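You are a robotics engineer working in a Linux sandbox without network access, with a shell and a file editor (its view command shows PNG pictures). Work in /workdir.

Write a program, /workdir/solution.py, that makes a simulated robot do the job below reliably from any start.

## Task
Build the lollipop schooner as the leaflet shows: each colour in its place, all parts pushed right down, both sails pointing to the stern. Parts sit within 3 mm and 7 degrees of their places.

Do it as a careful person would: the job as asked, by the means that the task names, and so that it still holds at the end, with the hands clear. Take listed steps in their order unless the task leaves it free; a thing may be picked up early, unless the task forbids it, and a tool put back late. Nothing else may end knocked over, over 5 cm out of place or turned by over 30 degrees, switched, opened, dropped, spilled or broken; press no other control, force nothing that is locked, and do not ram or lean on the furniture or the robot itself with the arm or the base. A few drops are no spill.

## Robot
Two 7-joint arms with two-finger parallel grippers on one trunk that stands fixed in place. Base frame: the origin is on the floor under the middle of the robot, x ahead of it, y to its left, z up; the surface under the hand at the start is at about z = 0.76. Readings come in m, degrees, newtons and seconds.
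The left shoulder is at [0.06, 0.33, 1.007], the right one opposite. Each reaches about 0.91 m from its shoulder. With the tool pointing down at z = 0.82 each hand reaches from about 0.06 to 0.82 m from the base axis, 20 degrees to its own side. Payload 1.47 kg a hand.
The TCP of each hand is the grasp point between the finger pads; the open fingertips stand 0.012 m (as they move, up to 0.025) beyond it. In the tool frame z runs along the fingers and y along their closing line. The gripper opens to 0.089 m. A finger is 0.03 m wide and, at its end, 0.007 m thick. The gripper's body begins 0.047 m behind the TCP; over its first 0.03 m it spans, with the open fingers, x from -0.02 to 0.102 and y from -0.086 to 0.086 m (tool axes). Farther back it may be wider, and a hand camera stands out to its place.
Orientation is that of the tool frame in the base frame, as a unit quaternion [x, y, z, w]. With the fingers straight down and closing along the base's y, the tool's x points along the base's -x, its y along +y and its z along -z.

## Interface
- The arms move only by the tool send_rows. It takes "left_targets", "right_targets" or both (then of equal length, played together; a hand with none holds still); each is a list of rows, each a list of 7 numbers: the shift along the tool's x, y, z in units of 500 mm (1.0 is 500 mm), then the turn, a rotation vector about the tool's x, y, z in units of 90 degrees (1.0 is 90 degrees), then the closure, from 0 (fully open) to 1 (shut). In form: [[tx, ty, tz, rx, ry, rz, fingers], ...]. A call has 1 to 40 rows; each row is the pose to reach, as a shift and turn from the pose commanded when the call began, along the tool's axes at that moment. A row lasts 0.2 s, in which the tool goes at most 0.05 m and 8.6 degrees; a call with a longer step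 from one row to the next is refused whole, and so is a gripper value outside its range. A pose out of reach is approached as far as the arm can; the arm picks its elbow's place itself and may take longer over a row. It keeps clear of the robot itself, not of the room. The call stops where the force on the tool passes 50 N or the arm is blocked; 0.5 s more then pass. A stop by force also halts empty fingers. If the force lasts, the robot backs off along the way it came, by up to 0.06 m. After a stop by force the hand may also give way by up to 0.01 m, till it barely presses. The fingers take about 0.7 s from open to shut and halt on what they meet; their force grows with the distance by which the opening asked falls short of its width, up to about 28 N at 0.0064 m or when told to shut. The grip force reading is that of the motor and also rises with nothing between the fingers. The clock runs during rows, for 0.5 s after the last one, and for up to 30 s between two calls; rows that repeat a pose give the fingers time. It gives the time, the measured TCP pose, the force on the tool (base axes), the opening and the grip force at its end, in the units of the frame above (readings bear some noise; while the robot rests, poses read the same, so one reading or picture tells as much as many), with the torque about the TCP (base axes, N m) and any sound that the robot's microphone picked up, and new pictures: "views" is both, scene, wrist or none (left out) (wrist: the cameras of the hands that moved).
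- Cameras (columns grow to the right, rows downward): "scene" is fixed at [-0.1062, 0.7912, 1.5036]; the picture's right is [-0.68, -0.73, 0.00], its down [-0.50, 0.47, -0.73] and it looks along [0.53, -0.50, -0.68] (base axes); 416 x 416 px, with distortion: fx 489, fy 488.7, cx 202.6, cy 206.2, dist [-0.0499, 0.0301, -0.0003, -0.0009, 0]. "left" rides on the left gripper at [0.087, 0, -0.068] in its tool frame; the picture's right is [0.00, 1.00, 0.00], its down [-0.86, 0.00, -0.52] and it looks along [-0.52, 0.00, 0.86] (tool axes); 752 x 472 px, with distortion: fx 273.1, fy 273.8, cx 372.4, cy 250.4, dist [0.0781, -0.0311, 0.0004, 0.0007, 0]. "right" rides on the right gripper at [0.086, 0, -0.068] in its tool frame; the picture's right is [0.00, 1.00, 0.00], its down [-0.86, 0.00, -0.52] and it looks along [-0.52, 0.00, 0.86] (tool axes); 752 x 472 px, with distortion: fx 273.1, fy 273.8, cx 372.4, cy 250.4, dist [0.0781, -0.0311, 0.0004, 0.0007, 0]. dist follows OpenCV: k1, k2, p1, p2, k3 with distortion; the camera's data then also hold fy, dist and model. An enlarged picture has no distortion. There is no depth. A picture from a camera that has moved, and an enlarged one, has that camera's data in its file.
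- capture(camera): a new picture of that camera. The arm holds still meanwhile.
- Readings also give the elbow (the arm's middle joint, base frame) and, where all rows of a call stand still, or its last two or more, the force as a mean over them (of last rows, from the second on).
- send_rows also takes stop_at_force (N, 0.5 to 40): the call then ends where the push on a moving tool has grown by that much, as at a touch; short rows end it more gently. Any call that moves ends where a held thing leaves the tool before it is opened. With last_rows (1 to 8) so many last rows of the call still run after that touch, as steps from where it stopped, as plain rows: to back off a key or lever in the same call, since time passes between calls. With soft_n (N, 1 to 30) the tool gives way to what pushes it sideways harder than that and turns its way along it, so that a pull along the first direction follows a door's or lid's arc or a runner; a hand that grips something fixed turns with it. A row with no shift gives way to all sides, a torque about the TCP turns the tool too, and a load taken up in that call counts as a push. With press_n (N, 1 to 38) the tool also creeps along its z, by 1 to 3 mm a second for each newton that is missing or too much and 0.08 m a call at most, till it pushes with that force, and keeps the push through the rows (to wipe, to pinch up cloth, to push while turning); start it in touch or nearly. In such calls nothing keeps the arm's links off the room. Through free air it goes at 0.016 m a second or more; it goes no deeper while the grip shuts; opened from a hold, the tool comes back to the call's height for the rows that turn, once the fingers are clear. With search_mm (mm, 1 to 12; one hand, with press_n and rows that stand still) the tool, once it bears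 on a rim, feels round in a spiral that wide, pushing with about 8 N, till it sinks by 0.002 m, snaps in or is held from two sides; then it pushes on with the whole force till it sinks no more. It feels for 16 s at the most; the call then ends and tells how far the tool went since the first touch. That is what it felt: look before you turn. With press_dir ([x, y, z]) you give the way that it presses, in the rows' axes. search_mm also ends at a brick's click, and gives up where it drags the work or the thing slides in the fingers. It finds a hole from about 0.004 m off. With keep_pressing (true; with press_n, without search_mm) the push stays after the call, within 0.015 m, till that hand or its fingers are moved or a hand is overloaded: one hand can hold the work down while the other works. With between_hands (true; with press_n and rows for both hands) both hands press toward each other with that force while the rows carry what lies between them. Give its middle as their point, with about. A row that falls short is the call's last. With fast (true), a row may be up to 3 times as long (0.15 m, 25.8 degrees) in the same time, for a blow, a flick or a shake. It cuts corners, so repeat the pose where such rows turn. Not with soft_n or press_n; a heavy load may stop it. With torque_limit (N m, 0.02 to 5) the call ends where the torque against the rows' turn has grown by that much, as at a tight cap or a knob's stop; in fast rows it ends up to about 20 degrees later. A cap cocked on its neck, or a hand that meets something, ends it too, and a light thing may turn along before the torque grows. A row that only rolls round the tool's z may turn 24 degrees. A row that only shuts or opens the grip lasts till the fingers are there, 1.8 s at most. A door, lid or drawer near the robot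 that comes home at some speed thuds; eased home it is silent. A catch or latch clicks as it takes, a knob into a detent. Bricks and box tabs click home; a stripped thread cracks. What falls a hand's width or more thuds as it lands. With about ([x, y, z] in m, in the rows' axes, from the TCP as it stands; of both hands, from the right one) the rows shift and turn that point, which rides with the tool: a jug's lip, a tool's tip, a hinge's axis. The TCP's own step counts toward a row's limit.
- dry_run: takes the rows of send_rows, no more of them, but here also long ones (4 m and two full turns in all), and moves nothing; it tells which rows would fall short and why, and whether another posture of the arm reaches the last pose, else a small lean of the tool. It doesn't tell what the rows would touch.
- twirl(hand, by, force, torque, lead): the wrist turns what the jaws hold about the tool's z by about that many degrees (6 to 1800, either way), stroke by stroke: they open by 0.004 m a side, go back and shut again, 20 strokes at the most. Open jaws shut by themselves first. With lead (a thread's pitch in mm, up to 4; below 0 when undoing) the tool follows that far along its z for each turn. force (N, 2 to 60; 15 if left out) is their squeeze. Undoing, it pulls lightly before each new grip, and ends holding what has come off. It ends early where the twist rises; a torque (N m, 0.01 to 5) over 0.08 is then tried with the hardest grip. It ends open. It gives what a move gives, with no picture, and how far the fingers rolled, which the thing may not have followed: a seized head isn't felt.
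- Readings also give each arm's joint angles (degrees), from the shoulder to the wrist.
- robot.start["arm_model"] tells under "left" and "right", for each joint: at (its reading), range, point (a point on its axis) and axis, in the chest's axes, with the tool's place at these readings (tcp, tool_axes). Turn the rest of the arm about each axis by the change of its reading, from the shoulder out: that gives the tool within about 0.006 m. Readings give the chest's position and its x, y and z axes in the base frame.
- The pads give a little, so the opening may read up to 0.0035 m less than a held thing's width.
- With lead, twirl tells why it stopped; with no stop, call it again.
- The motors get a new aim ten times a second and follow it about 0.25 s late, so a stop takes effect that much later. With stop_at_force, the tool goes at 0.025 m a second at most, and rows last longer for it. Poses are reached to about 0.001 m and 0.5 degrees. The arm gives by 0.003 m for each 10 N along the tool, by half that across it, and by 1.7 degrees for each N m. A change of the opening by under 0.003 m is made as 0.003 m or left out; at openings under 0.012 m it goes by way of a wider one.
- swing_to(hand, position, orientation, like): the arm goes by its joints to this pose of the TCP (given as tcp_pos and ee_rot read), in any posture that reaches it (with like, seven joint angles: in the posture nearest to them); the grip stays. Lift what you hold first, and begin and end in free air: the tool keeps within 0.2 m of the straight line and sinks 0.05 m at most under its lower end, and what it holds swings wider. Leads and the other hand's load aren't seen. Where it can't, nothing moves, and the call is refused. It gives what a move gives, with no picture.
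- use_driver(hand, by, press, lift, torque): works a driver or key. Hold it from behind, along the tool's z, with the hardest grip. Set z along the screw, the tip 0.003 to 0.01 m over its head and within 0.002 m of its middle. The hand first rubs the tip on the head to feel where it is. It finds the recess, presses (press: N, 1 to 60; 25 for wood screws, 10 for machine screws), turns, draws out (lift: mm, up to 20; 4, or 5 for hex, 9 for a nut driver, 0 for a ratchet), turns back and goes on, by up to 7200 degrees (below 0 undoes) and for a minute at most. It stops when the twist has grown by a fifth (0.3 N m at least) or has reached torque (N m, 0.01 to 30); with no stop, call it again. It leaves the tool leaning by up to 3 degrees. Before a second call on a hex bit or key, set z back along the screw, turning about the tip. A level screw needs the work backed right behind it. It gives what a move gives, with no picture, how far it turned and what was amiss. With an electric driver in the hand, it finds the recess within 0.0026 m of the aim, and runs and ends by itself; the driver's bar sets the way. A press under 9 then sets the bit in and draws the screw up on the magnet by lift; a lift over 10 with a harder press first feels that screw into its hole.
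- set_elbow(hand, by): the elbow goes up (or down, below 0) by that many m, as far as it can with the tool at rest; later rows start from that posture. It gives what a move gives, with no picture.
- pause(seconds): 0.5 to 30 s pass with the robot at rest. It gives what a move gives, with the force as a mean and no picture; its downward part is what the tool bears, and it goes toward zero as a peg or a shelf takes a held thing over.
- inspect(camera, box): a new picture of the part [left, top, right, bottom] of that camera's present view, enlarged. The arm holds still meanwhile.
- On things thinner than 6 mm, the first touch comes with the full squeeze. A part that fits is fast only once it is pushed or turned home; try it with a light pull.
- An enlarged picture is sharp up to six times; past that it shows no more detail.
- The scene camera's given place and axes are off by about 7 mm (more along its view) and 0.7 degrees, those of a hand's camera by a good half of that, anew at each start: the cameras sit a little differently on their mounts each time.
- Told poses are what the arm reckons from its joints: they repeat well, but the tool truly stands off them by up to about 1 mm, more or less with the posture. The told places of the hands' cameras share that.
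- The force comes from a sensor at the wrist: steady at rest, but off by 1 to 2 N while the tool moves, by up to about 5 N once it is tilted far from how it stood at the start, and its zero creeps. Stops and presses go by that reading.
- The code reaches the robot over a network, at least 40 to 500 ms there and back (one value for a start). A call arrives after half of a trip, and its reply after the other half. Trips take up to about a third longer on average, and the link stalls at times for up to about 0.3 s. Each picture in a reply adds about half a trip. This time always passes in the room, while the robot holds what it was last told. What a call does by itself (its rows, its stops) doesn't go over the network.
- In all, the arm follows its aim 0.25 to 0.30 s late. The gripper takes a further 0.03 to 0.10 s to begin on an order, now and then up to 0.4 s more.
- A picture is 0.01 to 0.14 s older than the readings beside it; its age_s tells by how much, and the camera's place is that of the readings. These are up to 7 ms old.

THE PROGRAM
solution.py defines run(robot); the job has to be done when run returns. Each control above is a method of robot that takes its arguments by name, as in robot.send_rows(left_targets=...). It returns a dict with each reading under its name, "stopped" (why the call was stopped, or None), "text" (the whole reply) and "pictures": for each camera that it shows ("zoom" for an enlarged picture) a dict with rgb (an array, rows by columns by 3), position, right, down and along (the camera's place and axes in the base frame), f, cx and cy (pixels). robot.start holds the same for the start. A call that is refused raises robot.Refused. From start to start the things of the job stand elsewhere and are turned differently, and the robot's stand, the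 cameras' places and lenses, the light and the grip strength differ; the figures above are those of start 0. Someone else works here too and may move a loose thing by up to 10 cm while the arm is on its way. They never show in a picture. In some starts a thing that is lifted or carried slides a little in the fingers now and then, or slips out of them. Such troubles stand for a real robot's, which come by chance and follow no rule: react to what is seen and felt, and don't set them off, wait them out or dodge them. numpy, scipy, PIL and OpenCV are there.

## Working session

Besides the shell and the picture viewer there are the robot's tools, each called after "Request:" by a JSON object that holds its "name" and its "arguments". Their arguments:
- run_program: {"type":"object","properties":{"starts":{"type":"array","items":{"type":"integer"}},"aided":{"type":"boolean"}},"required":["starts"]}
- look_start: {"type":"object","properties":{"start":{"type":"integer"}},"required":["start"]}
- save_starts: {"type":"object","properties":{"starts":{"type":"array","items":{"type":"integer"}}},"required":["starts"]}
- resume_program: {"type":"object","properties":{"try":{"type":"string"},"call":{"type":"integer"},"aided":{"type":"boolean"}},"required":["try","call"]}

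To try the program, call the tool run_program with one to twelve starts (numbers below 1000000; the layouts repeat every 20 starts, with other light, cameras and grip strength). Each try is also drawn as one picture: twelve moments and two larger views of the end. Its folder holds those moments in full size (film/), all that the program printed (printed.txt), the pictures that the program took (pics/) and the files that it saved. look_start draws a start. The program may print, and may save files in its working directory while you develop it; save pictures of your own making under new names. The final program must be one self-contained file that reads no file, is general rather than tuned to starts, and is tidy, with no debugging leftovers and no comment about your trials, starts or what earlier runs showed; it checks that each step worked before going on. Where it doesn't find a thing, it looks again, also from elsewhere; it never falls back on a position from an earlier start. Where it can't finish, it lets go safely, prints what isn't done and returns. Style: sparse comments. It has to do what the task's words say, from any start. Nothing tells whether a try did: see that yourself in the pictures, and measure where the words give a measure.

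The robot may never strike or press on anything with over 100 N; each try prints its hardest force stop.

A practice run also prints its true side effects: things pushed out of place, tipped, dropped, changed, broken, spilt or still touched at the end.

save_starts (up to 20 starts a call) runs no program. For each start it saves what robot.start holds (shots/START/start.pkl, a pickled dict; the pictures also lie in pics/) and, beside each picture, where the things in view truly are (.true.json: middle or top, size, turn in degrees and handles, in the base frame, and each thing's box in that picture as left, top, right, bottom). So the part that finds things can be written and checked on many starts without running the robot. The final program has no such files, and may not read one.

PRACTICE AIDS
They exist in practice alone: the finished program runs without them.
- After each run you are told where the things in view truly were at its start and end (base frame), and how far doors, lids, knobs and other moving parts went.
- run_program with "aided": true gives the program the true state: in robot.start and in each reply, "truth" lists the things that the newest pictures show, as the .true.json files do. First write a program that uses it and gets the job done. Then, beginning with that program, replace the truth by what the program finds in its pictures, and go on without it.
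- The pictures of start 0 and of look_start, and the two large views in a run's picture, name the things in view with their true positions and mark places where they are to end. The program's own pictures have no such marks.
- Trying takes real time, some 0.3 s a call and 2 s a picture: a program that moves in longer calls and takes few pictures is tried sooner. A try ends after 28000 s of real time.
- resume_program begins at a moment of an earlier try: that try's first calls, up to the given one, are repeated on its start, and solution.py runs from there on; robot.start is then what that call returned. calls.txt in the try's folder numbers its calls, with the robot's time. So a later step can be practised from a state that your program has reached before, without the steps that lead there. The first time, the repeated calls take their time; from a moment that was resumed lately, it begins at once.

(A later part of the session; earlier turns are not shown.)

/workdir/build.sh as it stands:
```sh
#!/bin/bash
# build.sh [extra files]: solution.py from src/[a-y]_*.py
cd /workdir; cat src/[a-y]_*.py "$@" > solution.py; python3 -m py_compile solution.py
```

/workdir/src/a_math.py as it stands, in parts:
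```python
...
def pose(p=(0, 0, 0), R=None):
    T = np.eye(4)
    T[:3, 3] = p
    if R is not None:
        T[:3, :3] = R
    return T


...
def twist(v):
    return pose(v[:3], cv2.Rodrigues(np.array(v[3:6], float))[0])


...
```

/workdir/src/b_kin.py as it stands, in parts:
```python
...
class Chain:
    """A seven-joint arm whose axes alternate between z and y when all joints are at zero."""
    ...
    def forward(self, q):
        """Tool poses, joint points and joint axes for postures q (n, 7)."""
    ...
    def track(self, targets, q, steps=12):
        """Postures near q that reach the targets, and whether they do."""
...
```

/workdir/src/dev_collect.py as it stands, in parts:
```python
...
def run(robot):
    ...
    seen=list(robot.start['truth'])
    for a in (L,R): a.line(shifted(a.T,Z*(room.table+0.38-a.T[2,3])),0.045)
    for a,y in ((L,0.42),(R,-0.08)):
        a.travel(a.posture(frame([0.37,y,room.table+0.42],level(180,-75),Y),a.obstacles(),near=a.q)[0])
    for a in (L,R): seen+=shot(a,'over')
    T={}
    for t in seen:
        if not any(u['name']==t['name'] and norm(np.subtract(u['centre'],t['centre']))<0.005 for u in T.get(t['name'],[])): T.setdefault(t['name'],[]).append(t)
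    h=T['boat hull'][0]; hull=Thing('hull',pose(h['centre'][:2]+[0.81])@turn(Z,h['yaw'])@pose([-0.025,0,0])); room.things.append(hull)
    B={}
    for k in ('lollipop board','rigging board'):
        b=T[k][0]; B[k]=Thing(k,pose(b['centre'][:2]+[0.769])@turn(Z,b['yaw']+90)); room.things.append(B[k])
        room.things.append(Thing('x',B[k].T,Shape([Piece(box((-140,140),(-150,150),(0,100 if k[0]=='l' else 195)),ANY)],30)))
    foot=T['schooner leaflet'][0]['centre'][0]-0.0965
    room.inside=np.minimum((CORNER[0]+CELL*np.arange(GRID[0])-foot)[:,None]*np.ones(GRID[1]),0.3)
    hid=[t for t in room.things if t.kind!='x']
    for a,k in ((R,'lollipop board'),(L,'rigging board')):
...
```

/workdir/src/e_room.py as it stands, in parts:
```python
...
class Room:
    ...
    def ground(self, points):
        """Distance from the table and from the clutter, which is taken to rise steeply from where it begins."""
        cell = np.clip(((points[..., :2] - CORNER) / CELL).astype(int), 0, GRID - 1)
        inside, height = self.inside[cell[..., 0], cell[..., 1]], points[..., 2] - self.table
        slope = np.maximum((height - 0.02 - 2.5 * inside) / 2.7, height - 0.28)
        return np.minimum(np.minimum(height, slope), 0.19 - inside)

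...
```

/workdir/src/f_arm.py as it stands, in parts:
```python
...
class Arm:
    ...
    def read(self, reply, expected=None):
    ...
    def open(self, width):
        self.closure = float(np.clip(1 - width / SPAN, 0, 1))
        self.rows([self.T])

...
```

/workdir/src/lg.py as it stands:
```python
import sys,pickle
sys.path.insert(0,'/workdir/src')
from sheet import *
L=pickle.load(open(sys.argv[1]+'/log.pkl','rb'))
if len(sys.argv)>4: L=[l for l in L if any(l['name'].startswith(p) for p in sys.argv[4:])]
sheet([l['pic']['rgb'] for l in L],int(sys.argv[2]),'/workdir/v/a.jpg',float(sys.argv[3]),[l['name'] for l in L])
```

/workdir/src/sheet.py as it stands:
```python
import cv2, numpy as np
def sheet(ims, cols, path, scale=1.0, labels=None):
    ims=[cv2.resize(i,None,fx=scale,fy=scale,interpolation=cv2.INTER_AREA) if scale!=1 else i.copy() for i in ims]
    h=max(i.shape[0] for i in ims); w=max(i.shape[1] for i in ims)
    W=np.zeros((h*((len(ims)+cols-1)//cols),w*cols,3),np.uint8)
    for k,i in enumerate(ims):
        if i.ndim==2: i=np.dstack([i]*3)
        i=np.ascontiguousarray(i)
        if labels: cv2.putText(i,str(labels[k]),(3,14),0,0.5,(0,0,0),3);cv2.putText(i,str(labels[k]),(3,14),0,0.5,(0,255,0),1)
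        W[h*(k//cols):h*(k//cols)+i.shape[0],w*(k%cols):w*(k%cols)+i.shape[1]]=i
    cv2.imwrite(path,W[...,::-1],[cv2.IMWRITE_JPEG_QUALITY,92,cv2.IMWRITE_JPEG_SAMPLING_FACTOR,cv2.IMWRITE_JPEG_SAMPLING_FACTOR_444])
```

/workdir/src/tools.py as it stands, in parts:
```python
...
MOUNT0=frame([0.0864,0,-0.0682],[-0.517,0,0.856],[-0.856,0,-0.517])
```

Request:
{"name": "run_program", "arguments": {"starts": [20,21], "aided": true}}

```text
start 20: the program crashed; ended at 2 s after 2 calls; force stops 0; side effects: none; picture: runs/015_start20/film.png
truly, at the start (base frame, m): boat hull middle [0.454, 0.245, 0.789], turned 10.0 degrees; mast middle [0.381, 0.524, 0.867], turned -88.0 degrees; red sail middle [0.529, 0.442, 0.817], turned -88.0 degrees; yellow pennant middle [0.411, 0.579, 0.779], turned -171.0 degrees; mast middle [0.383, 0.449, 0.867], turned -88.0 degrees; white sail middle [0.463, 0.449, 0.817], turned -88.0 degrees; blue pennant middle [0.332, 0.611, 0.779], turned -73.0 degrees; red lollipop middle [0.502, 0.009, 0.782], turned -16.0 degrees; teal lollipop middle [0.484, -0.072, 0.778], turned -14.0 degrees; teal lollipop middle [0.494, -0.095, 0.778], turned 170.0 degrees; red lollipop middle [0.528, -0.125, 0.811], turned -89.0 degrees; white cabin middle [0.425, 0.023, 0.786], turned 24.0 degrees; small lifebuoy middle [0.456, -0.139, 0.775], turned 69.0 degrees; red rudder middle [0.401, -0.076, 0.775], turned -105.0 degrees; rigging board middle [0.452, 0.507, 0.782], turned -88.0 degrees; lollipop board middle [0.453, -0.096, 0.785], turned -89.0 degrees
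truly, at the end (base frame, m): boat hull middle [0.454, 0.245, 0.789], turned 10.0 degrees; mast middle [0.381, 0.524, 0.867], turned -88.0 degrees; red sail middle [0.529, 0.442, 0.817], turned -88.0 degrees; yellow pennant middle [0.411, 0.579, 0.779], turned -171.0 degrees; mast middle [0.383, 0.449, 0.867], turned -88.0 degrees; white sail middle [0.463, 0.449, 0.817], turned -88.0 degrees; blue pennant middle [0.332, 0.611, 0.779], turned -73.0 degrees; red lollipop middle [0.502, 0.009, 0.782], turned -16.0 degrees; teal lollipop middle [0.484, -0.072, 0.778], turned -14.0 degrees; teal lollipop middle [0.494, -0.095, 0.778], turned 170.0 degrees; red lollipop middle [0.528, -0.125, 0.811], turned -89.0 degrees; white cabin middle [0.425, 0.023, 0.786], turned 24.0 degrees; small lifebuoy middle [0.456, -0.139, 0.775], turned 69.0 degrees; red rudder middle [0.401, -0.076, 0.775], turned -105.0 degrees; rigging board middle [0.452, 0.507, 0.782], turned -88.0 degrees; lollipop board middle [0.453, -0.096, 0.785], turned -89.0 degrees
Traceback (most recent call last):
  File "solution.py", line 1000, in run
    a.travel(a.posture(frame([0.37,y,room.table+0.42],level(180,-75),Y),a.obstacles(),near=a.q)[0])
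    ~~~~~~~~^^^^^^^^^^^^^^^^^^^^^^^^^^^^^^^^^^^^^^^^^^^^^^^^^^^^^^^^^^^^^^^^^^^^^^^^^^^^^^^^^^^^^^^
  File "solution.py", line 897, in travel
    if self.clearance([q], self.other.body())[0] >= MARGIN:
       ~~~~~~~~~~~~~~^^^^^^^^^^^^^^^^^^^^^^^^
  File "solution.py", line 794, in clearance
    T = self.chain.forward(q)[0]
        ~~~~~~~~~~~~~~~~~~^^^
  File "solution.py", line 135, in forward
    q = np.atleast_2d(q) - self.at
        ~~~~~~~~~~~~~~~~~^~~~~~~~~
TypeError: unsupported operand type(s) for -: 'NoneType' and 'float'

start 21: the program crashed; ended at 3 s after 2 calls; force stops 0; side effects: none; picture: runs/015_start21/film.png
truly, at the start (base frame, m): boat hull middle [0.416, 0.192, 0.789], turned 62.0 degrees; mast middle [0.379, 0.527, 0.867], turned -93.0 degrees; red sail middle [0.519, 0.432, 0.817], turned -93.0 degrees; yellow pennant middle [0.417, 0.597, 0.779], turned -124.0 degrees; mast middle [0.375, 0.452, 0.867], turned -93.0 degrees; white sail middle [0.455, 0.445, 0.817], turned -93.0 degrees; blue pennant middle [0.418, 0.656, 0.77], turned -2.0 degrees; red lollipop middle [0.576, -0.015, 0.782], turned 177.0 degrees; teal lollipop middle [0.507, -0.091, 0.782], turned -170.0 degrees; teal lollipop middle [0.57, -0.218, 0.778], turned 15.0 degrees; red lollipop middle [0.498, -0.137, 0.778], turned -9.0 degrees; white cabin middle [0.365, -0.151, 0.786], turned -90.0 degrees; small lifebuoy middle [0.463, -0.244, 0.775], turned -144.0 degrees; red rudder middle [0.468, -0.015, 0.775], turned 53.0 degrees; lollipop board middle [0.462, -0.115, 0.785], turned -90.0 degrees; striped menu card middle [0.677, -0.254, 0.799], turned -121.0 degrees
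truly, at the end (base frame, m): boat hull middle [0.416, 0.192, 0.789], turned 62.0 degrees; mast middle [0.379, 0.527, 0.867], turned -93.0 degrees; red sail middle [0.519, 0.432, 0.817], turned -93.0 degrees; yellow pennant middle [0.417, 0.597, 0.779], turned -124.0 degrees; mast middle [0.375, 0.452, 0.867], turned -93.0 degrees; white sail middle [0.455, 0.445, 0.817], turned -93.0 degrees; blue pennant middle [0.418, 0.656, 0.77], turned -2.0 degrees; red lollipop middle [0.576, -0.015, 0.782], turned 177.0 degrees; teal lollipop middle [0.507, -0.091, 0.782], turned -170.0 degrees; teal lollipop middle [0.57, -0.218, 0.778], turned 15.0 degrees; red lollipop middle [0.498, -0.137, 0.778], turned -9.0 degrees; white cabin middle [0.365, -0.151, 0.786], turned -90.0 degrees; small lifebuoy middle [0.463, -0.244, 0.775], turned -144.0 degrees; red rudder middle [0.468, -0.015, 0.775], turned 53.0 degrees; lollipop board middle [0.462, -0.115, 0.785], turned -90.0 degrees; rigging board middle [0.448, 0.503, 0.782], turned -93.0 degrees
Traceback (most recent call last):
  File "solution.py", line 1000, in run
    a.travel(a.posture(frame([0.37,y,room.table+0.42],level(180,-75),Y),a.obstacles(),near=a.q)[0])
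    ~~~~~~~~^^^^^^^^^^^^^^^^^^^^^^^^^^^^^^^^^^^^^^^^^^^^^^^^^^^^^^^^^^^^^^^^^^^^^^^^^^^^^^^^^^^^^^^
  File "solution.py", line 897, in travel
    if self.clearance([q], self.other.body())[0] >= MARGIN:
       ~~~~~~~~~~~~~~^^^^^^^^^^^^^^^^^^^^^^^^
  File "solution.py", line 794, in clearance
    T = self.chain.forward(q)[0]
        ~~~~~~~~~~~~~~~~~~^^^
  File "solution.py", line 135, in forward
    q = np.atleast_2d(q) - self.at
        ~~~~~~~~~~~~~~~~~^~~~~~~~~
TypeError: unsupported operand type(s) for -: 'NoneType' and 'float'
```

```bash
cd /workdir; python3 - <<'EOF'
s=open('src/e_room.py').read()
s=s.replace("""        slope = np.maximum((height - 0.02 - 2.5 * inside) / 2.7, height - 0.28)
        return np.minimum(np.minimum(height, slope), 0.19 - inside)""","""        top = 0.28 + 4 * np.maximum(inside - 0.15, 0)
        return np.minimum(height, np.maximum((height - 0.02 - 2.5 * inside) / 2.7, height - top))""")
open('src/e_room.py','w').write(s)
EOF
cat > src/mock.py <<'EOF'
class Mock:
    class Refused(Exception): pass
    def __init__(s,n):
        s.start=S=pickle.load(open(f'/workdir/shots/{n}/start.pkl','rb')); S['truth']=[]
        for c in ('scene','left','right'): S['truth']+=json.load(open(f'/workdir/shots/{n}/pics/000_{c}.true.json'))['things']
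        s.ch={k:Chain(S['arm_model'][k],pose(S['chest position'],np.array(S['chest axes']).T)) for k in ('left','right')}
        s.q={k:np.radians(S[k+'_joint angles']) for k in s.ch}; s.w={k:0.0888 for k in s.ch}; s.t=0; s.n=0; s.pics=0
    def T(s,k): return s.ch[k].forward(s.q[k])[0][0]
    def reply(s):
        r=dict(stopped=None,text='',time=s.t); s.n+=1
        for k in s.ch:
            T=s.T(k); r.update({k+'_tcp_pos':T[:3,3],k+'_ee_rot':Rotation.from_matrix(T[:3,:3]).as_quat(),k+'_joint angles':np.degrees(s.q[k]),k+'_gripper_width':s.w[k],k+'_ft_force':[0,0,0]})
        return r
    def swing_to(s,hand,position,orientation,like): s.t+=0.8+np.abs(np.radians(like)-s.q[hand]).max(); s.q[hand]=np.radians(like); return s.reply()
    def send_rows(s,left_targets=None,right_targets=None,**kw):
        k,rows=('left',left_targets) if left_targets else ('right',right_targets); T0=s.T(k); assert len(rows)<=40
        for r in rows[len(rows)%3::3]+rows[-1:]:
            s.q[k]=s.ch[k].track((T0@twist(np.r_[np.array(r[:3])*0.5,np.array(r[3:6])*np.pi/2]))[None],s.q[k][None])[0][0]
        s.w[k]=0.0888*(1-r[6]); s.t+=0.5+0.2*len(rows); return s.reply()
    def capture(s,camera):
        p=dict(s.start['pictures'][camera]); C=s.T(camera)@MOUNT0; s.pics+=1
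        p.update(position=C[:3,3],right=C[:3,0],down=C[:3,1],along=C[:3,2]); return dict(pictures={camera:p,'zoom':p},truth=s.start['truth'])
    def inspect(s,camera,box): return s.capture(camera)
EOF
cat > /tmp/t.py <<'EOF'
exec(open('/workdir/src/tools.py').read()); exec(open('/workdir/src/mock.py').read()); exec(open('/workdir/src/dev_collect.py').read())
os.chdir('/tmp')
for n in map(int,sys.argv[1:]):
    m=Mock(n)
    try: run(m); print(n,'time',round(m.t))
    except (KeyError,Trouble) as e: print(n,repr(e))
EOF
python3 /tmp/t.py 0 1 2 3 5 8
```

```text
0 KeyError('schooner leaflet')
1 KeyError('schooner leaflet')
2 KeyError('schooner leaflet')
3 KeyError('schooner leaflet')
5 KeyError('schooner leaflet')
8 KeyError('rigging board')
```

```bash
cd /workdir; sed -i "s/^    h=T\['boat hull'\]/    T.setdefault('schooner leaflet',[dict(centre=[max(T[k][0]['centre'][0] for k in ('lollipop board','rigging board'))+0.265,0.2,0.893])])\n&/" src/dev_collect.py; python3 /tmp/t.py 0 1 2 3 5 6 9
```

```text
lollipop board 0 0.9 [ 0.38 -0.06  0.98]; lollipop board 1 0.6 [ 0.5  -0.03  0.98]; lollipop board 2 0.7 [ 0.5  -0.16  0.98]; lollipop board 3 0.4 [ 0.49 -0.08  1.  ]; hull 0 1.1; hull 1 0.4; rigging board 0 1.0 [0.36 0.53 1.03]; rigging board 1 0.8 [0.48 0.6  1.03]; rigging board 2 0.9 [0.48 0.41 1.03]; rigging board 3 0.7 [0.49 0.51 1.05]; hull 0 1.1; hull 1 0.5; real 2 cpu 3
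0 time 42
lollipop board 0 1.0 [ 0.39 -0.08  0.98]; lollipop board 1 0.6 [ 0.51 -0.05  0.98]; lollipop board 2 0.6 [ 0.51 -0.18  0.98]; lollipop board 3 0.4 [ 0.5  -0.09  1.  ]; hull 0 1.2; hull 1 0.6; rigging board 0 1.0 [0.35 0.52 1.03]; rigging board 1 1.0 [0.48 0.6  1.03]; rigging board 2 0.9 [0.48 0.41 1.03]; rigging board 3 0.7 [0.46 0.5  1.08]; hull 0 0.9; hull 1 0.7; real 2 cpu 5
1 time 50
lollipop board 0 0.9 [ 0.43 -0.07  0.98]; lollipop board 1 0.7 [0.51 0.02 0.98]; lollipop board 2 0.7 [ 0.51 -0.15  0.98]; lollipop board 3 0.4 [ 0.54 -0.08  1.  ]; hull 0 1.1; hull 1 0.5; rigging board 0 1.0 [0.39 0.59 1.03]; rigging board 1 0.8 [0.52 0.66 1.03]; rigging board 2 1.1 [0.5  0.46 1.02]; rigging board 3 0.7 [0.5  0.56 1.08]; hull 0 1.0; hull 1 0.8; real 2 cpu 6
2 time 39
lollipop board 0 1.0 [ 0.39 -0.08  0.98]; lollipop board 1 0.6 [ 0.51 -0.05  0.98]; lollipop board 2 0.6 [ 0.51 -0.18  0.98]; lollipop board 3 0.4 [ 0.5  -0.09  1.  ]; hull 0 0.9; hull 1 0.6; rigging board 0 1.0 [0.36 0.53 1.03]; rigging board 1 0.8 [0.48 0.6  1.03]; rigging board 2 0.9 [0.49 0.42 1.03]; rigging board 3 0.7 [0.5  0.51 1.05]; hull 0 1.1; hull 1 0.7; real 2 cpu 8
3 time 41
lollipop board 0 1.2 [ 0.48 -0.27  0.98]; lollipop board 1 0.7 [ 0.56 -0.19  0.99]; lollipop board 2 0.6 [ 0.56 -0.35  0.98]; lollipop board 3 0.4 [ 0.6  -0.29  0.99]; hull 0 1.0; hull 1 0.5; rigging board 0 1.3 [0.47 0.35 1.03]; rigging board 1 1.1 [0.59 0.46 1.03]; rigging board 2 0.9 [0.59 0.27 1.03]; rigging board 3 0.6 [0.57 0.36 1.08]; hull 0 0.9; hull 1 0.5; real 2 cpu 10
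5 time 44
6 KeyError('lollipop board')
9 KeyError('rigging board')
```

```bash
cd /workdir; ./build.sh src/dev_collect.py
```

```text
(no output)
```

Request:
{"name": "run_program", "arguments": {"starts": [20,25], "aided": true}}

```text
start 20: the program ran to its end; ended at 55 s after 44 calls; force stops 0; side effects: none; picture: runs/016_start20/film.png
truly, at the start (base frame, m): boat hull middle [0.454, 0.245, 0.789], turned 10.0 degrees; mast middle [0.381, 0.524, 0.867], turned -88.0 degrees; red sail middle [0.529, 0.442, 0.817], turned -88.0 degrees; yellow pennant middle [0.411, 0.579, 0.779], turned -171.0 degrees; mast middle [0.383, 0.449, 0.867], turned -88.0 degrees; white sail middle [0.463, 0.449, 0.817], turned -88.0 degrees; blue pennant middle [0.332, 0.611, 0.779], turned -73.0 degrees; red lollipop middle [0.502, 0.009, 0.782], turned -16.0 degrees; teal lollipop middle [0.484, -0.072, 0.778], turned -14.0 degrees; teal lollipop middle [0.494, -0.095, 0.778], turned 170.0 degrees; red lollipop middle [0.528, -0.125, 0.811], turned -89.0 degrees; white cabin middle [0.425, 0.023, 0.786], turned 24.0 degrees; small lifebuoy middle [0.456, -0.139, 0.775], turned 69.0 degrees; red rudder middle [0.401, -0.076, 0.775], turned -105.0 degrees; rigging board middle [0.452, 0.507, 0.782], turned -88.0 degrees; lollipop board middle [0.453, -0.096, 0.785], turned -89.0 degrees
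truly, at the end (base frame, m): boat hull middle [0.454, 0.245, 0.789], turned 10.0 degrees; mast middle [0.381, 0.524, 0.867], turned -88.0 degrees; red sail middle [0.529, 0.442, 0.817], turned -88.0 degrees; yellow pennant middle [0.411, 0.579, 0.779], turned -171.0 degrees; mast middle [0.383, 0.449, 0.867], turned -88.0 degrees; white sail middle [0.463, 0.449, 0.817], turned -88.0 degrees; blue pennant middle [0.332, 0.611, 0.779], turned -73.0 degrees; red lollipop middle [0.502, 0.009, 0.782], turned -16.0 degrees; teal lollipop middle [0.484, -0.072, 0.778], turned -14.0 degrees; teal lollipop middle [0.494, -0.095, 0.778], turned 170.0 degrees; red lollipop middle [0.528, -0.125, 0.811], turned -89.0 degrees; white cabin middle [0.425, 0.023, 0.786], turned 24.0 degrees; small lifebuoy middle [0.456, -0.139, 0.775], turned 69.0 degrees; red rudder middle [0.401, -0.076, 0.775], turned -105.0 degrees; schooner leaflet middle [0.72, 0.18, 0.893], turned -90.0 degrees; side plate middle [0.43, -0.54, 0.77], turned -90.0 degrees
lollipop board 0 0.9 [ 0.38 -0.06  0.98]; lollipop board 1 0.5 [ 0.5  -0.03  0.98]; lollipop board 2 0.7 [ 0.5  -0.16  0.98]; lollipop board 3 0.4 [ 0.49 -0.07  1.  ]; hull 0 1.1; hull 1 0.4; rigging board 0 1.0 [0.36 0.53 1.03]; rigging board 1 0.8 [0.48 0.6  1.03]; rigging board 2 0.9 [0.48 0.41 1.03]; rigging board 3 0.7 [0.49 0.51 1.05]; hull 0 1.1; hull 1 0.5; real 72 cpu 3

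start 25: the program ran to its end; ended at 68 s after 44 calls; force stops 0; side effects: none; picture: runs/016_start25/film.png
truly, at the start (base frame, m): boat hull middle [0.553, 0.074, 0.789], turned 5.0 degrees; mast middle [0.492, 0.385, 0.867], turned -90.0 degrees; red sail middle [0.637, 0.297, 0.817], turned -90.0 degrees; yellow pennant middle [0.467, 0.432, 0.779], turned 173.0 degrees; mast middle [0.492, 0.31, 0.867], turned -90.0 degrees; white sail middle [0.572, 0.307, 0.817], turned -90.0 degrees; blue pennant middle [0.413, 0.288, 0.764], turned 51.0 degrees; red lollipop middle [0.591, -0.142, 0.774], turned 178.0 degrees; teal lollipop middle [0.712, -0.221, 0.769], turned -153.0 degrees; teal lollipop middle [0.725, -0.283, 0.769], turned 83.0 degrees; red lollipop middle [0.595, -0.277, 0.782], turned 180.0 degrees; white cabin middle [0.465, -0.171, 0.786], turned -149.0 degrees; small lifebuoy middle [0.574, -0.377, 0.775], turned 15.0 degrees; red rudder middle [0.458, -0.317, 0.775], turned -78.0 degrees; rigging board middle [0.562, 0.365, 0.782], turned -90.0 degrees; lollipop board middle [0.562, -0.265, 0.785], turned -90.0 degrees
truly, at the end (base frame, m): boat hull middle [0.553, 0.074, 0.789], turned 5.0 degrees; mast middle [0.492, 0.385, 0.867], turned -90.0 degrees; red sail middle [0.637, 0.297, 0.817], turned -90.0 degrees; yellow pennant middle [0.467, 0.432, 0.779], turned 173.0 degrees; mast middle [0.492, 0.31, 0.867], turned -90.0 degrees; white sail middle [0.572, 0.307, 0.817], turned -90.0 degrees; blue pennant middle [0.413, 0.288, 0.764], turned 51.0 degrees; red lollipop middle [0.591, -0.142, 0.774], turned 178.0 degrees; teal lollipop middle [0.712, -0.221, 0.769], turned -153.0 degrees; teal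 lollipop middle [0.725, -0.283, 0.769], turned 83.0 degrees; red lollipop middle [0.595, -0.277, 0.782], turned 180.0 degrees; white cabin middle [0.465, -0.171, 0.786], turned -149.0 degrees; small lifebuoy middle [0.574, -0.377, 0.775], turned 15.0 degrees; red rudder middle [0.458, -0.317, 0.775], turned -78.0 degrees; schooner leaflet middle [0.82, 0.03, 0.893], turned -90.0 degrees; lollipop board middle [0.562, -0.265, 0.785], turned -90.0 degrees
lollipop board 0 1.2 [ 0.48 -0.27  0.98]; lollipop board 1 0.7 [ 0.56 -0.2   0.99]; lollipop board 2 0.6 [ 0.57 -0.35  0.98]; lollipop board 3 0.4 [ 0.6  -0.29  1.  ]; hull 0 1.0; hull 1 0.5; rigging board 0 1.3 [0.47 0.34 1.03]; rigging board 1 1.1 [0.59 0.46 1.03]; rigging board 2 0.9 [0.59 0.27 1.03]; rigging board 3 0.7 [0.58 0.36 1.08]; hull 0 0.9; hull 1 0.5; real 77 cpu 3
```

```bash
cd /workdir; sed -i "s/^L=pickle.load(open(sys.argv\[1\]+'\/log.pkl','rb'))/&\nif isinstance(L,dict): L=L['log']/" src/lg.py; python3 src/lg.py runs/016_start25 4 0.6
```

```text
(no output)
```

View /workdir/v/a.jpg

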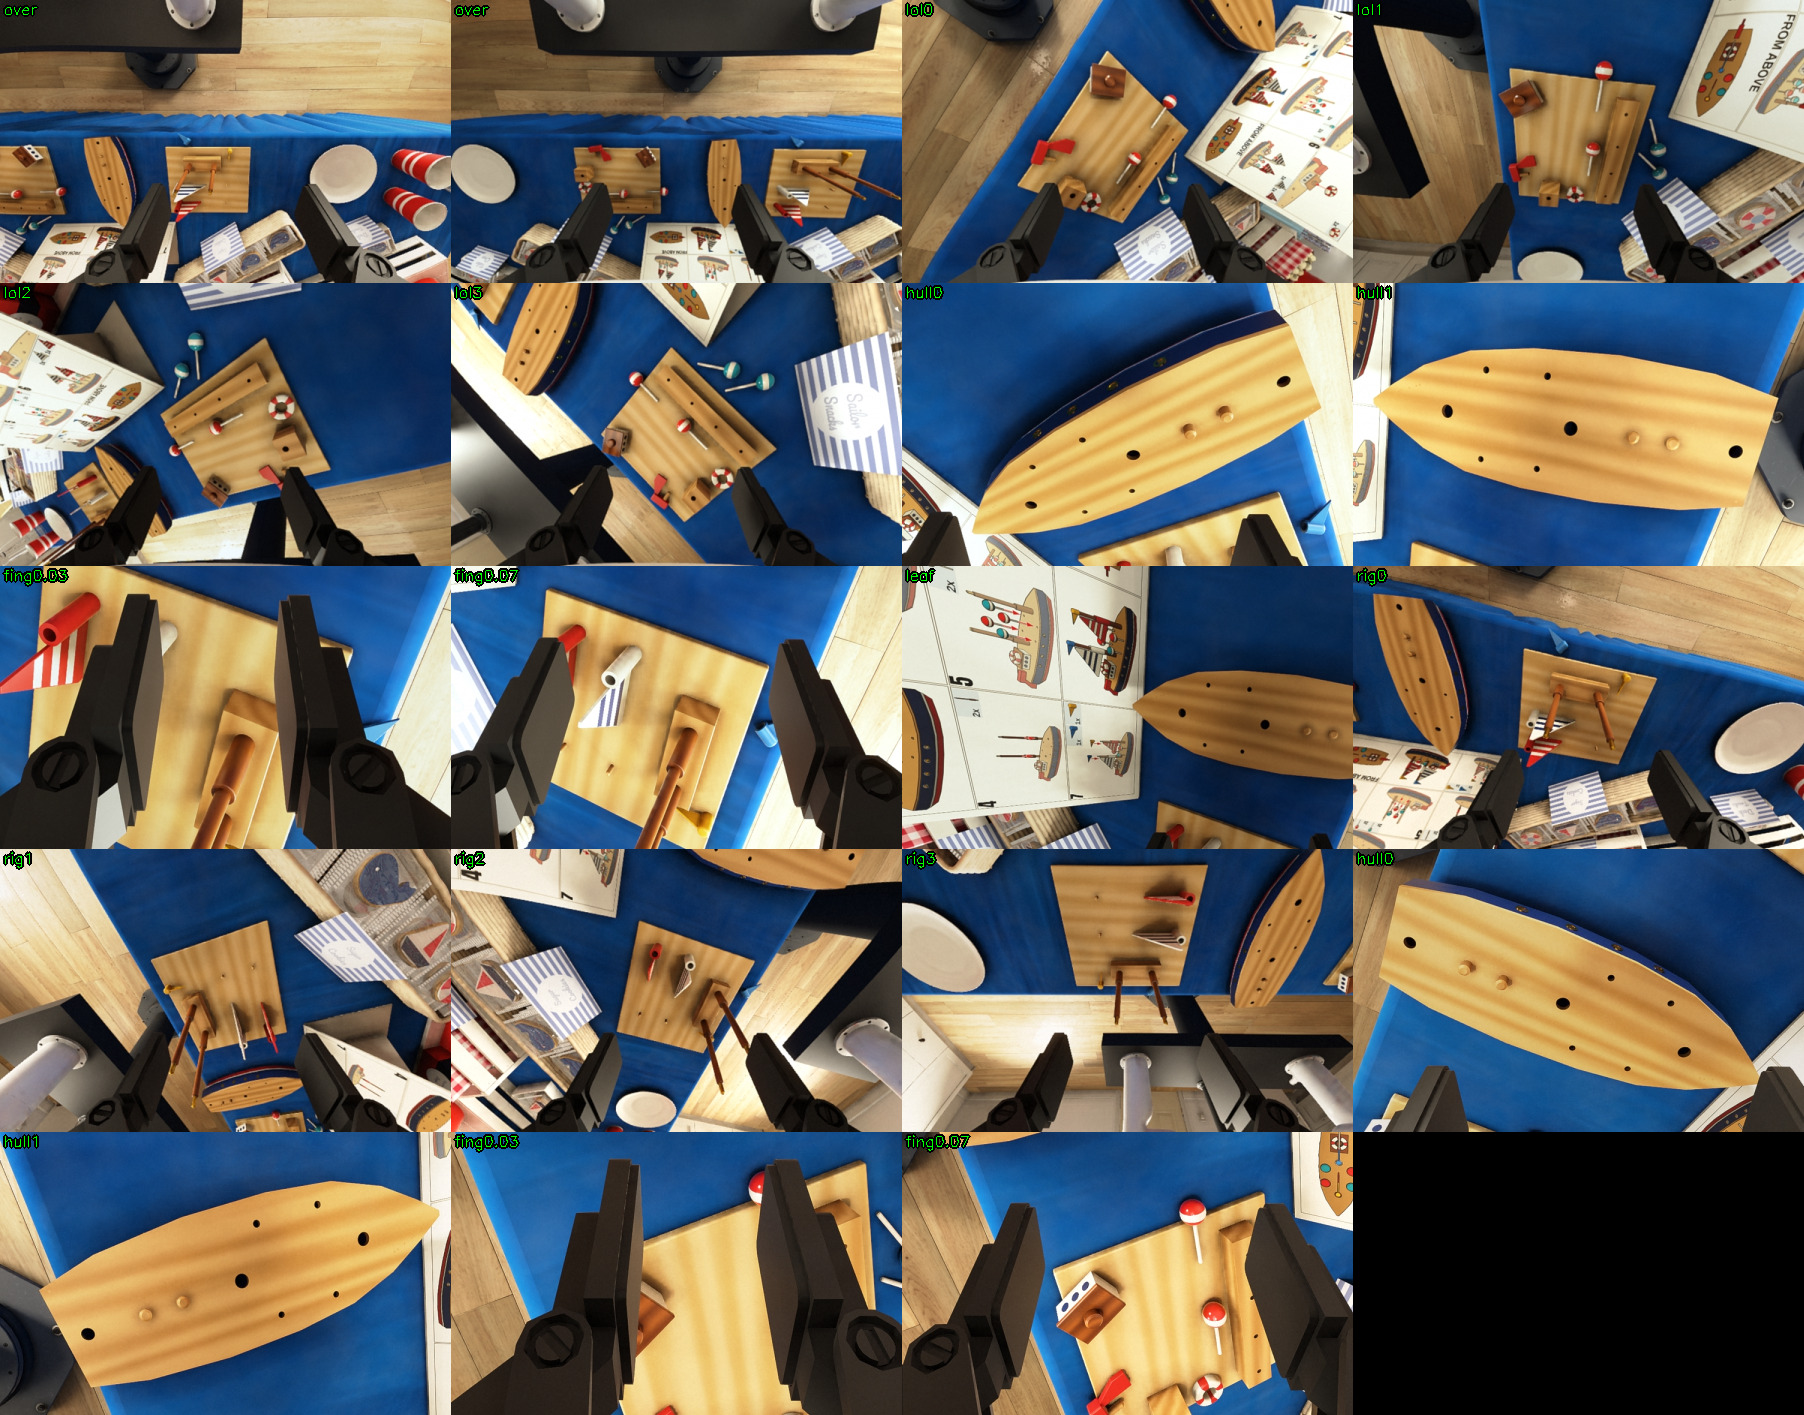

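```bash
cd /workdir; ls; wc -l src/*; cat build.sh; cat src/a_math.py src/b_kin.py
```

```text
__pycache__
build.sh
pics
runs
shots
solution.py
src
start0
v
   98 src/a_math.py
  100 src/b_kin.py
  284 src/c_shapes.py
  218 src/d_vision.py
   35 src/dev0.py
   47 src/dev1.py
   27 src/dev2.py
   48 src/dev_collect.py
   30 src/e_room.py
  249 src/f_arm.py
    7 src/lg.py
   29 src/meas.py
   23 src/mock.py
   11 src/sheet.py
   26 src/tools.py
 1232 total
#!/bin/bash
# build.sh [extra files]: solution.py from src/[a-y]_*.py
cd /workdir; cat src/[a-y]_*.py "$@" > solution.py; python3 -m py_compile solution.py
import functools
import itertools

import cv2
import numpy as np
from scipy.linalg import block_diag
from scipy.spatial import ConvexHull
from scipy.spatial.transform import Rotation

MM = 0.001
X, Y, Z = np.eye(3)
inv, norm = np.linalg.inv, np.linalg.norm


class Trouble(Exception):
    pass


# ---------------------------------------------------------------- poses

def unit(v):
    v = np.asarray(v, float)
    return v / np.maximum(norm(v, axis=-1, keepdims=True), 1e-12)


def pose(p=(0, 0, 0), R=None):
    T = np.eye(4)
    T[:3, 3] = p
    if R is not None:
        T[:3, :3] = R
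    return T


def turn(axis, degrees):
    return pose(R=Rotation.from_rotvec(unit(axis) * np.radians(degrees)).as_matrix())


def twist(v):
    return pose(v[:3], cv2.Rodrigues(np.array(v[3:6], float))[0])


def apply(T, points):
    """The points under a pose, or under each of a stack of poses."""
    shift = T[:3, 3] if T.ndim == 2 else T[:, None, :3, 3]
    return np.asarray(points, float) @ T[..., :3, :3].swapaxes(-1, -2) + shift


def shifted(T, d):
    return pose(T[:3, 3] + d, T[:3, :3])


def backed(T, distance):
    return shifted(T, -distance * T[:3, 2])


def frame(p, z, y):
    z = unit(z)
    y = unit(y - z * np.dot(y, z))
    return pose(p, np.column_stack([np.cross(y, z), y, z]))


def rotvec(R):
    return Rotation.from_matrix(R).as_rotvec()


def angle(a, b):
    return np.degrees(np.arccos(np.clip((unit(a) * unit(b)).sum(-1), -1, 1)))


def gap(A, B):
    """Distance (m) and turn (degrees) between two poses."""
    return norm(A[:3, 3] - B[:3, 3]), np.degrees(norm(rotvec(A[:3, :3].T @ B[:3, :3])))


def blend(A, B, t):
    w = rotvec(A[:3, :3].T @ B[:3, :3])
    return pose(A[:3, 3] + t * (B[:3, 3] - A[:3, 3]), A[:3, :3] @ Rotation.from_rotvec(w * t).as_matrix())


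def heading(v):
    return np.degrees(np.arctan2(v[1], v[0]))


def level(degrees, rise=0):
    a, b = np.radians([degrees, rise])
    return np.array([np.cos(a) * np.cos(b), np.sin(a) * np.cos(b), np.sin(b)])


def aligning(a, b):
    """The smallest turn that takes direction a to direction b."""
    axis = np.cross(a, b)
    if norm(axis) < 1e-9:
        axis = np.cross(a, [0.6, 0.64, 0.48])
    return turn(axis, angle(a, b))


def about(point, T):
    return pose(point) @ T @ pose(-np.asarray(point))


# ---------------------------------------------------------------- arm kinematics

def spins(axis, a):
    """Rotation matrices about the y (1) or z (2) axis."""
    R = np.zeros(a.shape + (3, 3))
    i, j = (axis + 1) % 3, (axis + 2) % 3
    R[..., axis, axis] = 1
    R[..., i, i] = R[..., j, j] = np.cos(a)
    R[..., j, i] = np.sin(a)
    R[..., i, j] = -R[..., j, i]
    return R


def wrap(a):
    return (a + np.pi) % (2 * np.pi) - np.pi


class Chain:
    """A seven-joint arm whose axes alternate between z and y when all joints are at zero."""

    def __init__(self, model, chest):
        self.at = np.radians(model['at'])
        self.lo, self.hi = np.radians(model['range']).T
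        self.points = apply(chest, model['point'])
        self.axes = unit(np.array(model['axis']) @ chest[:3, :3].T)
        self.tool = chest @ pose(model['tcp'], Rotation.from_matrix(np.array(model['tool_axes']).T).as_matrix())
        self.skews = [np.cross(np.eye(3), a) for a in self.axes]
        T, points, axes = (a[0] for a in self.forward(np.zeros(7)))
        self.signs = np.sign(axes.sum(1))
        self.shoulder, self.rest = points[1], T[:3, :3]
        self.upper, self.lower, self.hand = points[3] - points[1], points[5] - points[3], T[:3, 3] - points[5]

    def forward(self, q):
        """Tool poses, joint points and joint axes for postures q (n, 7)."""
        q = np.atleast_2d(q) - self.at
        R, t = np.broadcast_to(np.eye(3), (len(q), 3, 3)), np.zeros((len(q), 3))
        points, axes = np.empty((len(q), 7, 3)), np.empty((len(q), 7, 3))
        for i, K in enumerate(self.skews):
            points[:, i], axes[:, i] = R @ self.points[i] + t, R @ self.axes[i]
            R = R @ (np.eye(3) + np.sin(q[:, i, None, None]) * K + (1 - np.cos(q[:, i, None, None])) * (K @ K))
            t = points[:, i] - R @ self.points[i]
        T = np.zeros((len(q), 4, 4))
        T[:, :3, :3], T[:, :3, 3], T[:, 3, 3] = R @ self.tool[:3, :3], R @ self.tool[:3, 3] + t, 1
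        return T, points, axes

    def track(self, targets, q, steps=12):
        """Postures near q that reach the targets, and whether they do."""
        q = np.array(q, float)
        for k in range(steps + 1):
            T, points, axes = self.forward(q)
            D = targets[:, :3, :3] @ T[:, :3, :3].transpose(0, 2, 1)
            e = np.hstack([targets[:, :3, 3] - T[:, :3, 3], 0.3 * Rotation.from_matrix(D).as_rotvec()])
            size = norm(e, axis=1)
            if k == steps or size.max() < 1e-4:
                return q, size < 1e-3
            J = np.concatenate([np.cross(axes, T[:, None, :3, 3] - points), 0.3 * axes], 2)
            e *= np.minimum(1, 0.15 / np.maximum(size, 1e-9))[:, None]
            A = J.transpose(0, 2, 1) @ J + 2e-4 * np.eye(6)
            q = np.clip(q + (J @ np.linalg.solve(A, e[..., None]))[..., 0], self.lo, self.hi)

    def postures(self, T, step=5):
        """The postures that reach T, sampled over the last joint, with their strain, easiest first."""
        q7 = np.radians(np.arange(-170, 170.1, step))
        R6 = T[:3, :3] @ self.rest.T @ spins(2, -q7)
        w = T[:3, 3] - R6 @ self.hand - self.shoulder
        a, b = norm(self.upper), norm(self.lower)
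        bend = ((w * w).sum(1) - a * a - b * b) / (2 * a * b)
        ok = np.abs(bend) < 1
        q7, R6, w, bend = q7[ok], R6[ok], w[ok], np.arccos(bend[ok])
        q4 = bend + np.arctan2(self.upper[0], self.upper[2]) - np.arctan2(self.lower[0], self.lower[2])
        R4, n = spins(1, q4), unit(w)
        v = self.upper + R4 @ self.lower
        base = spins(2, np.arctan2(n[:, 1], n[:, 0])) @ spins(1, np.arccos(n[:, 2]) - np.arctan2(v[:, 0], v[:, 2]))
        a5, a6 = (base @ R4)[:, :, 2], R6[:, :, 1]
        C = (a5 * n).sum(1) * (a6 * n).sum(1)
        A, B = (a5 * a6).sum(1) - C, (np.cross(n, a5) * a6).sum(1)
        c = -C / np.maximum(np.hypot(A, B), 1e-9)
        k = np.tile(np.flatnonzero(np.abs(c) < 1), 2)
        if not len(k):
            return np.zeros((0, 7)), np.zeros(0)
        swivel = wrap(np.arctan2(B, A)[k] + np.repeat([1, -1], len(k) // 2) * np.arccos(c[k]))
        R3 = Rotation.from_rotvec(n[k] * swivel[:, None]).as_matrix() @ base[k]
        W = (R3 @ R4[k]).transpose(0, 2, 1) @ R6[k]
        q = np.column_stack([np.arctan2(R3[:, 1, 2], R3[:, 0, 2]), np.arccos(np.clip(R3[:, 2, 2], -1, 1)),
                             np.arctan2(R3[:, 2, 1], -R3[:, 2, 0]), q4[k], np.arctan2(-W[:, 0, 1], W[:, 1, 1]),
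                             np.arctan2(-W[:, 2, 0], W[:, 2, 2]), q7[k]])
        other = np.column_stack([wrap(q[:, 0] + np.pi), -q[:, 1], wrap(q[:, 2] + np.pi), q[:, 3:]])
        q, swivel = np.vstack([q, other]) * self.signs, np.tile(swivel, 2)
        strain = self.strain(q) + (swivel / 0.9) ** 2
        order = np.argsort(strain)
        order = order[strain[order] < 8]
        return q[order], strain[order]

    def strain(self, q):
        room = np.degrees(np.minimum(q - self.lo, self.hi - q))
        room[:, [3, 5]] = np.minimum(room[:, [3, 5]], np.degrees(q[:, [3, 5]]) - [28, 5])
        cost = (np.maximum(0, 1 - room / 35) ** 2).sum(1) * 3 + 0.15 * (q[:, 2] ** 2 + 0.3 * q[:, 4] ** 2)
        return np.where(room.min(1) < 8, np.inf, cost)
```

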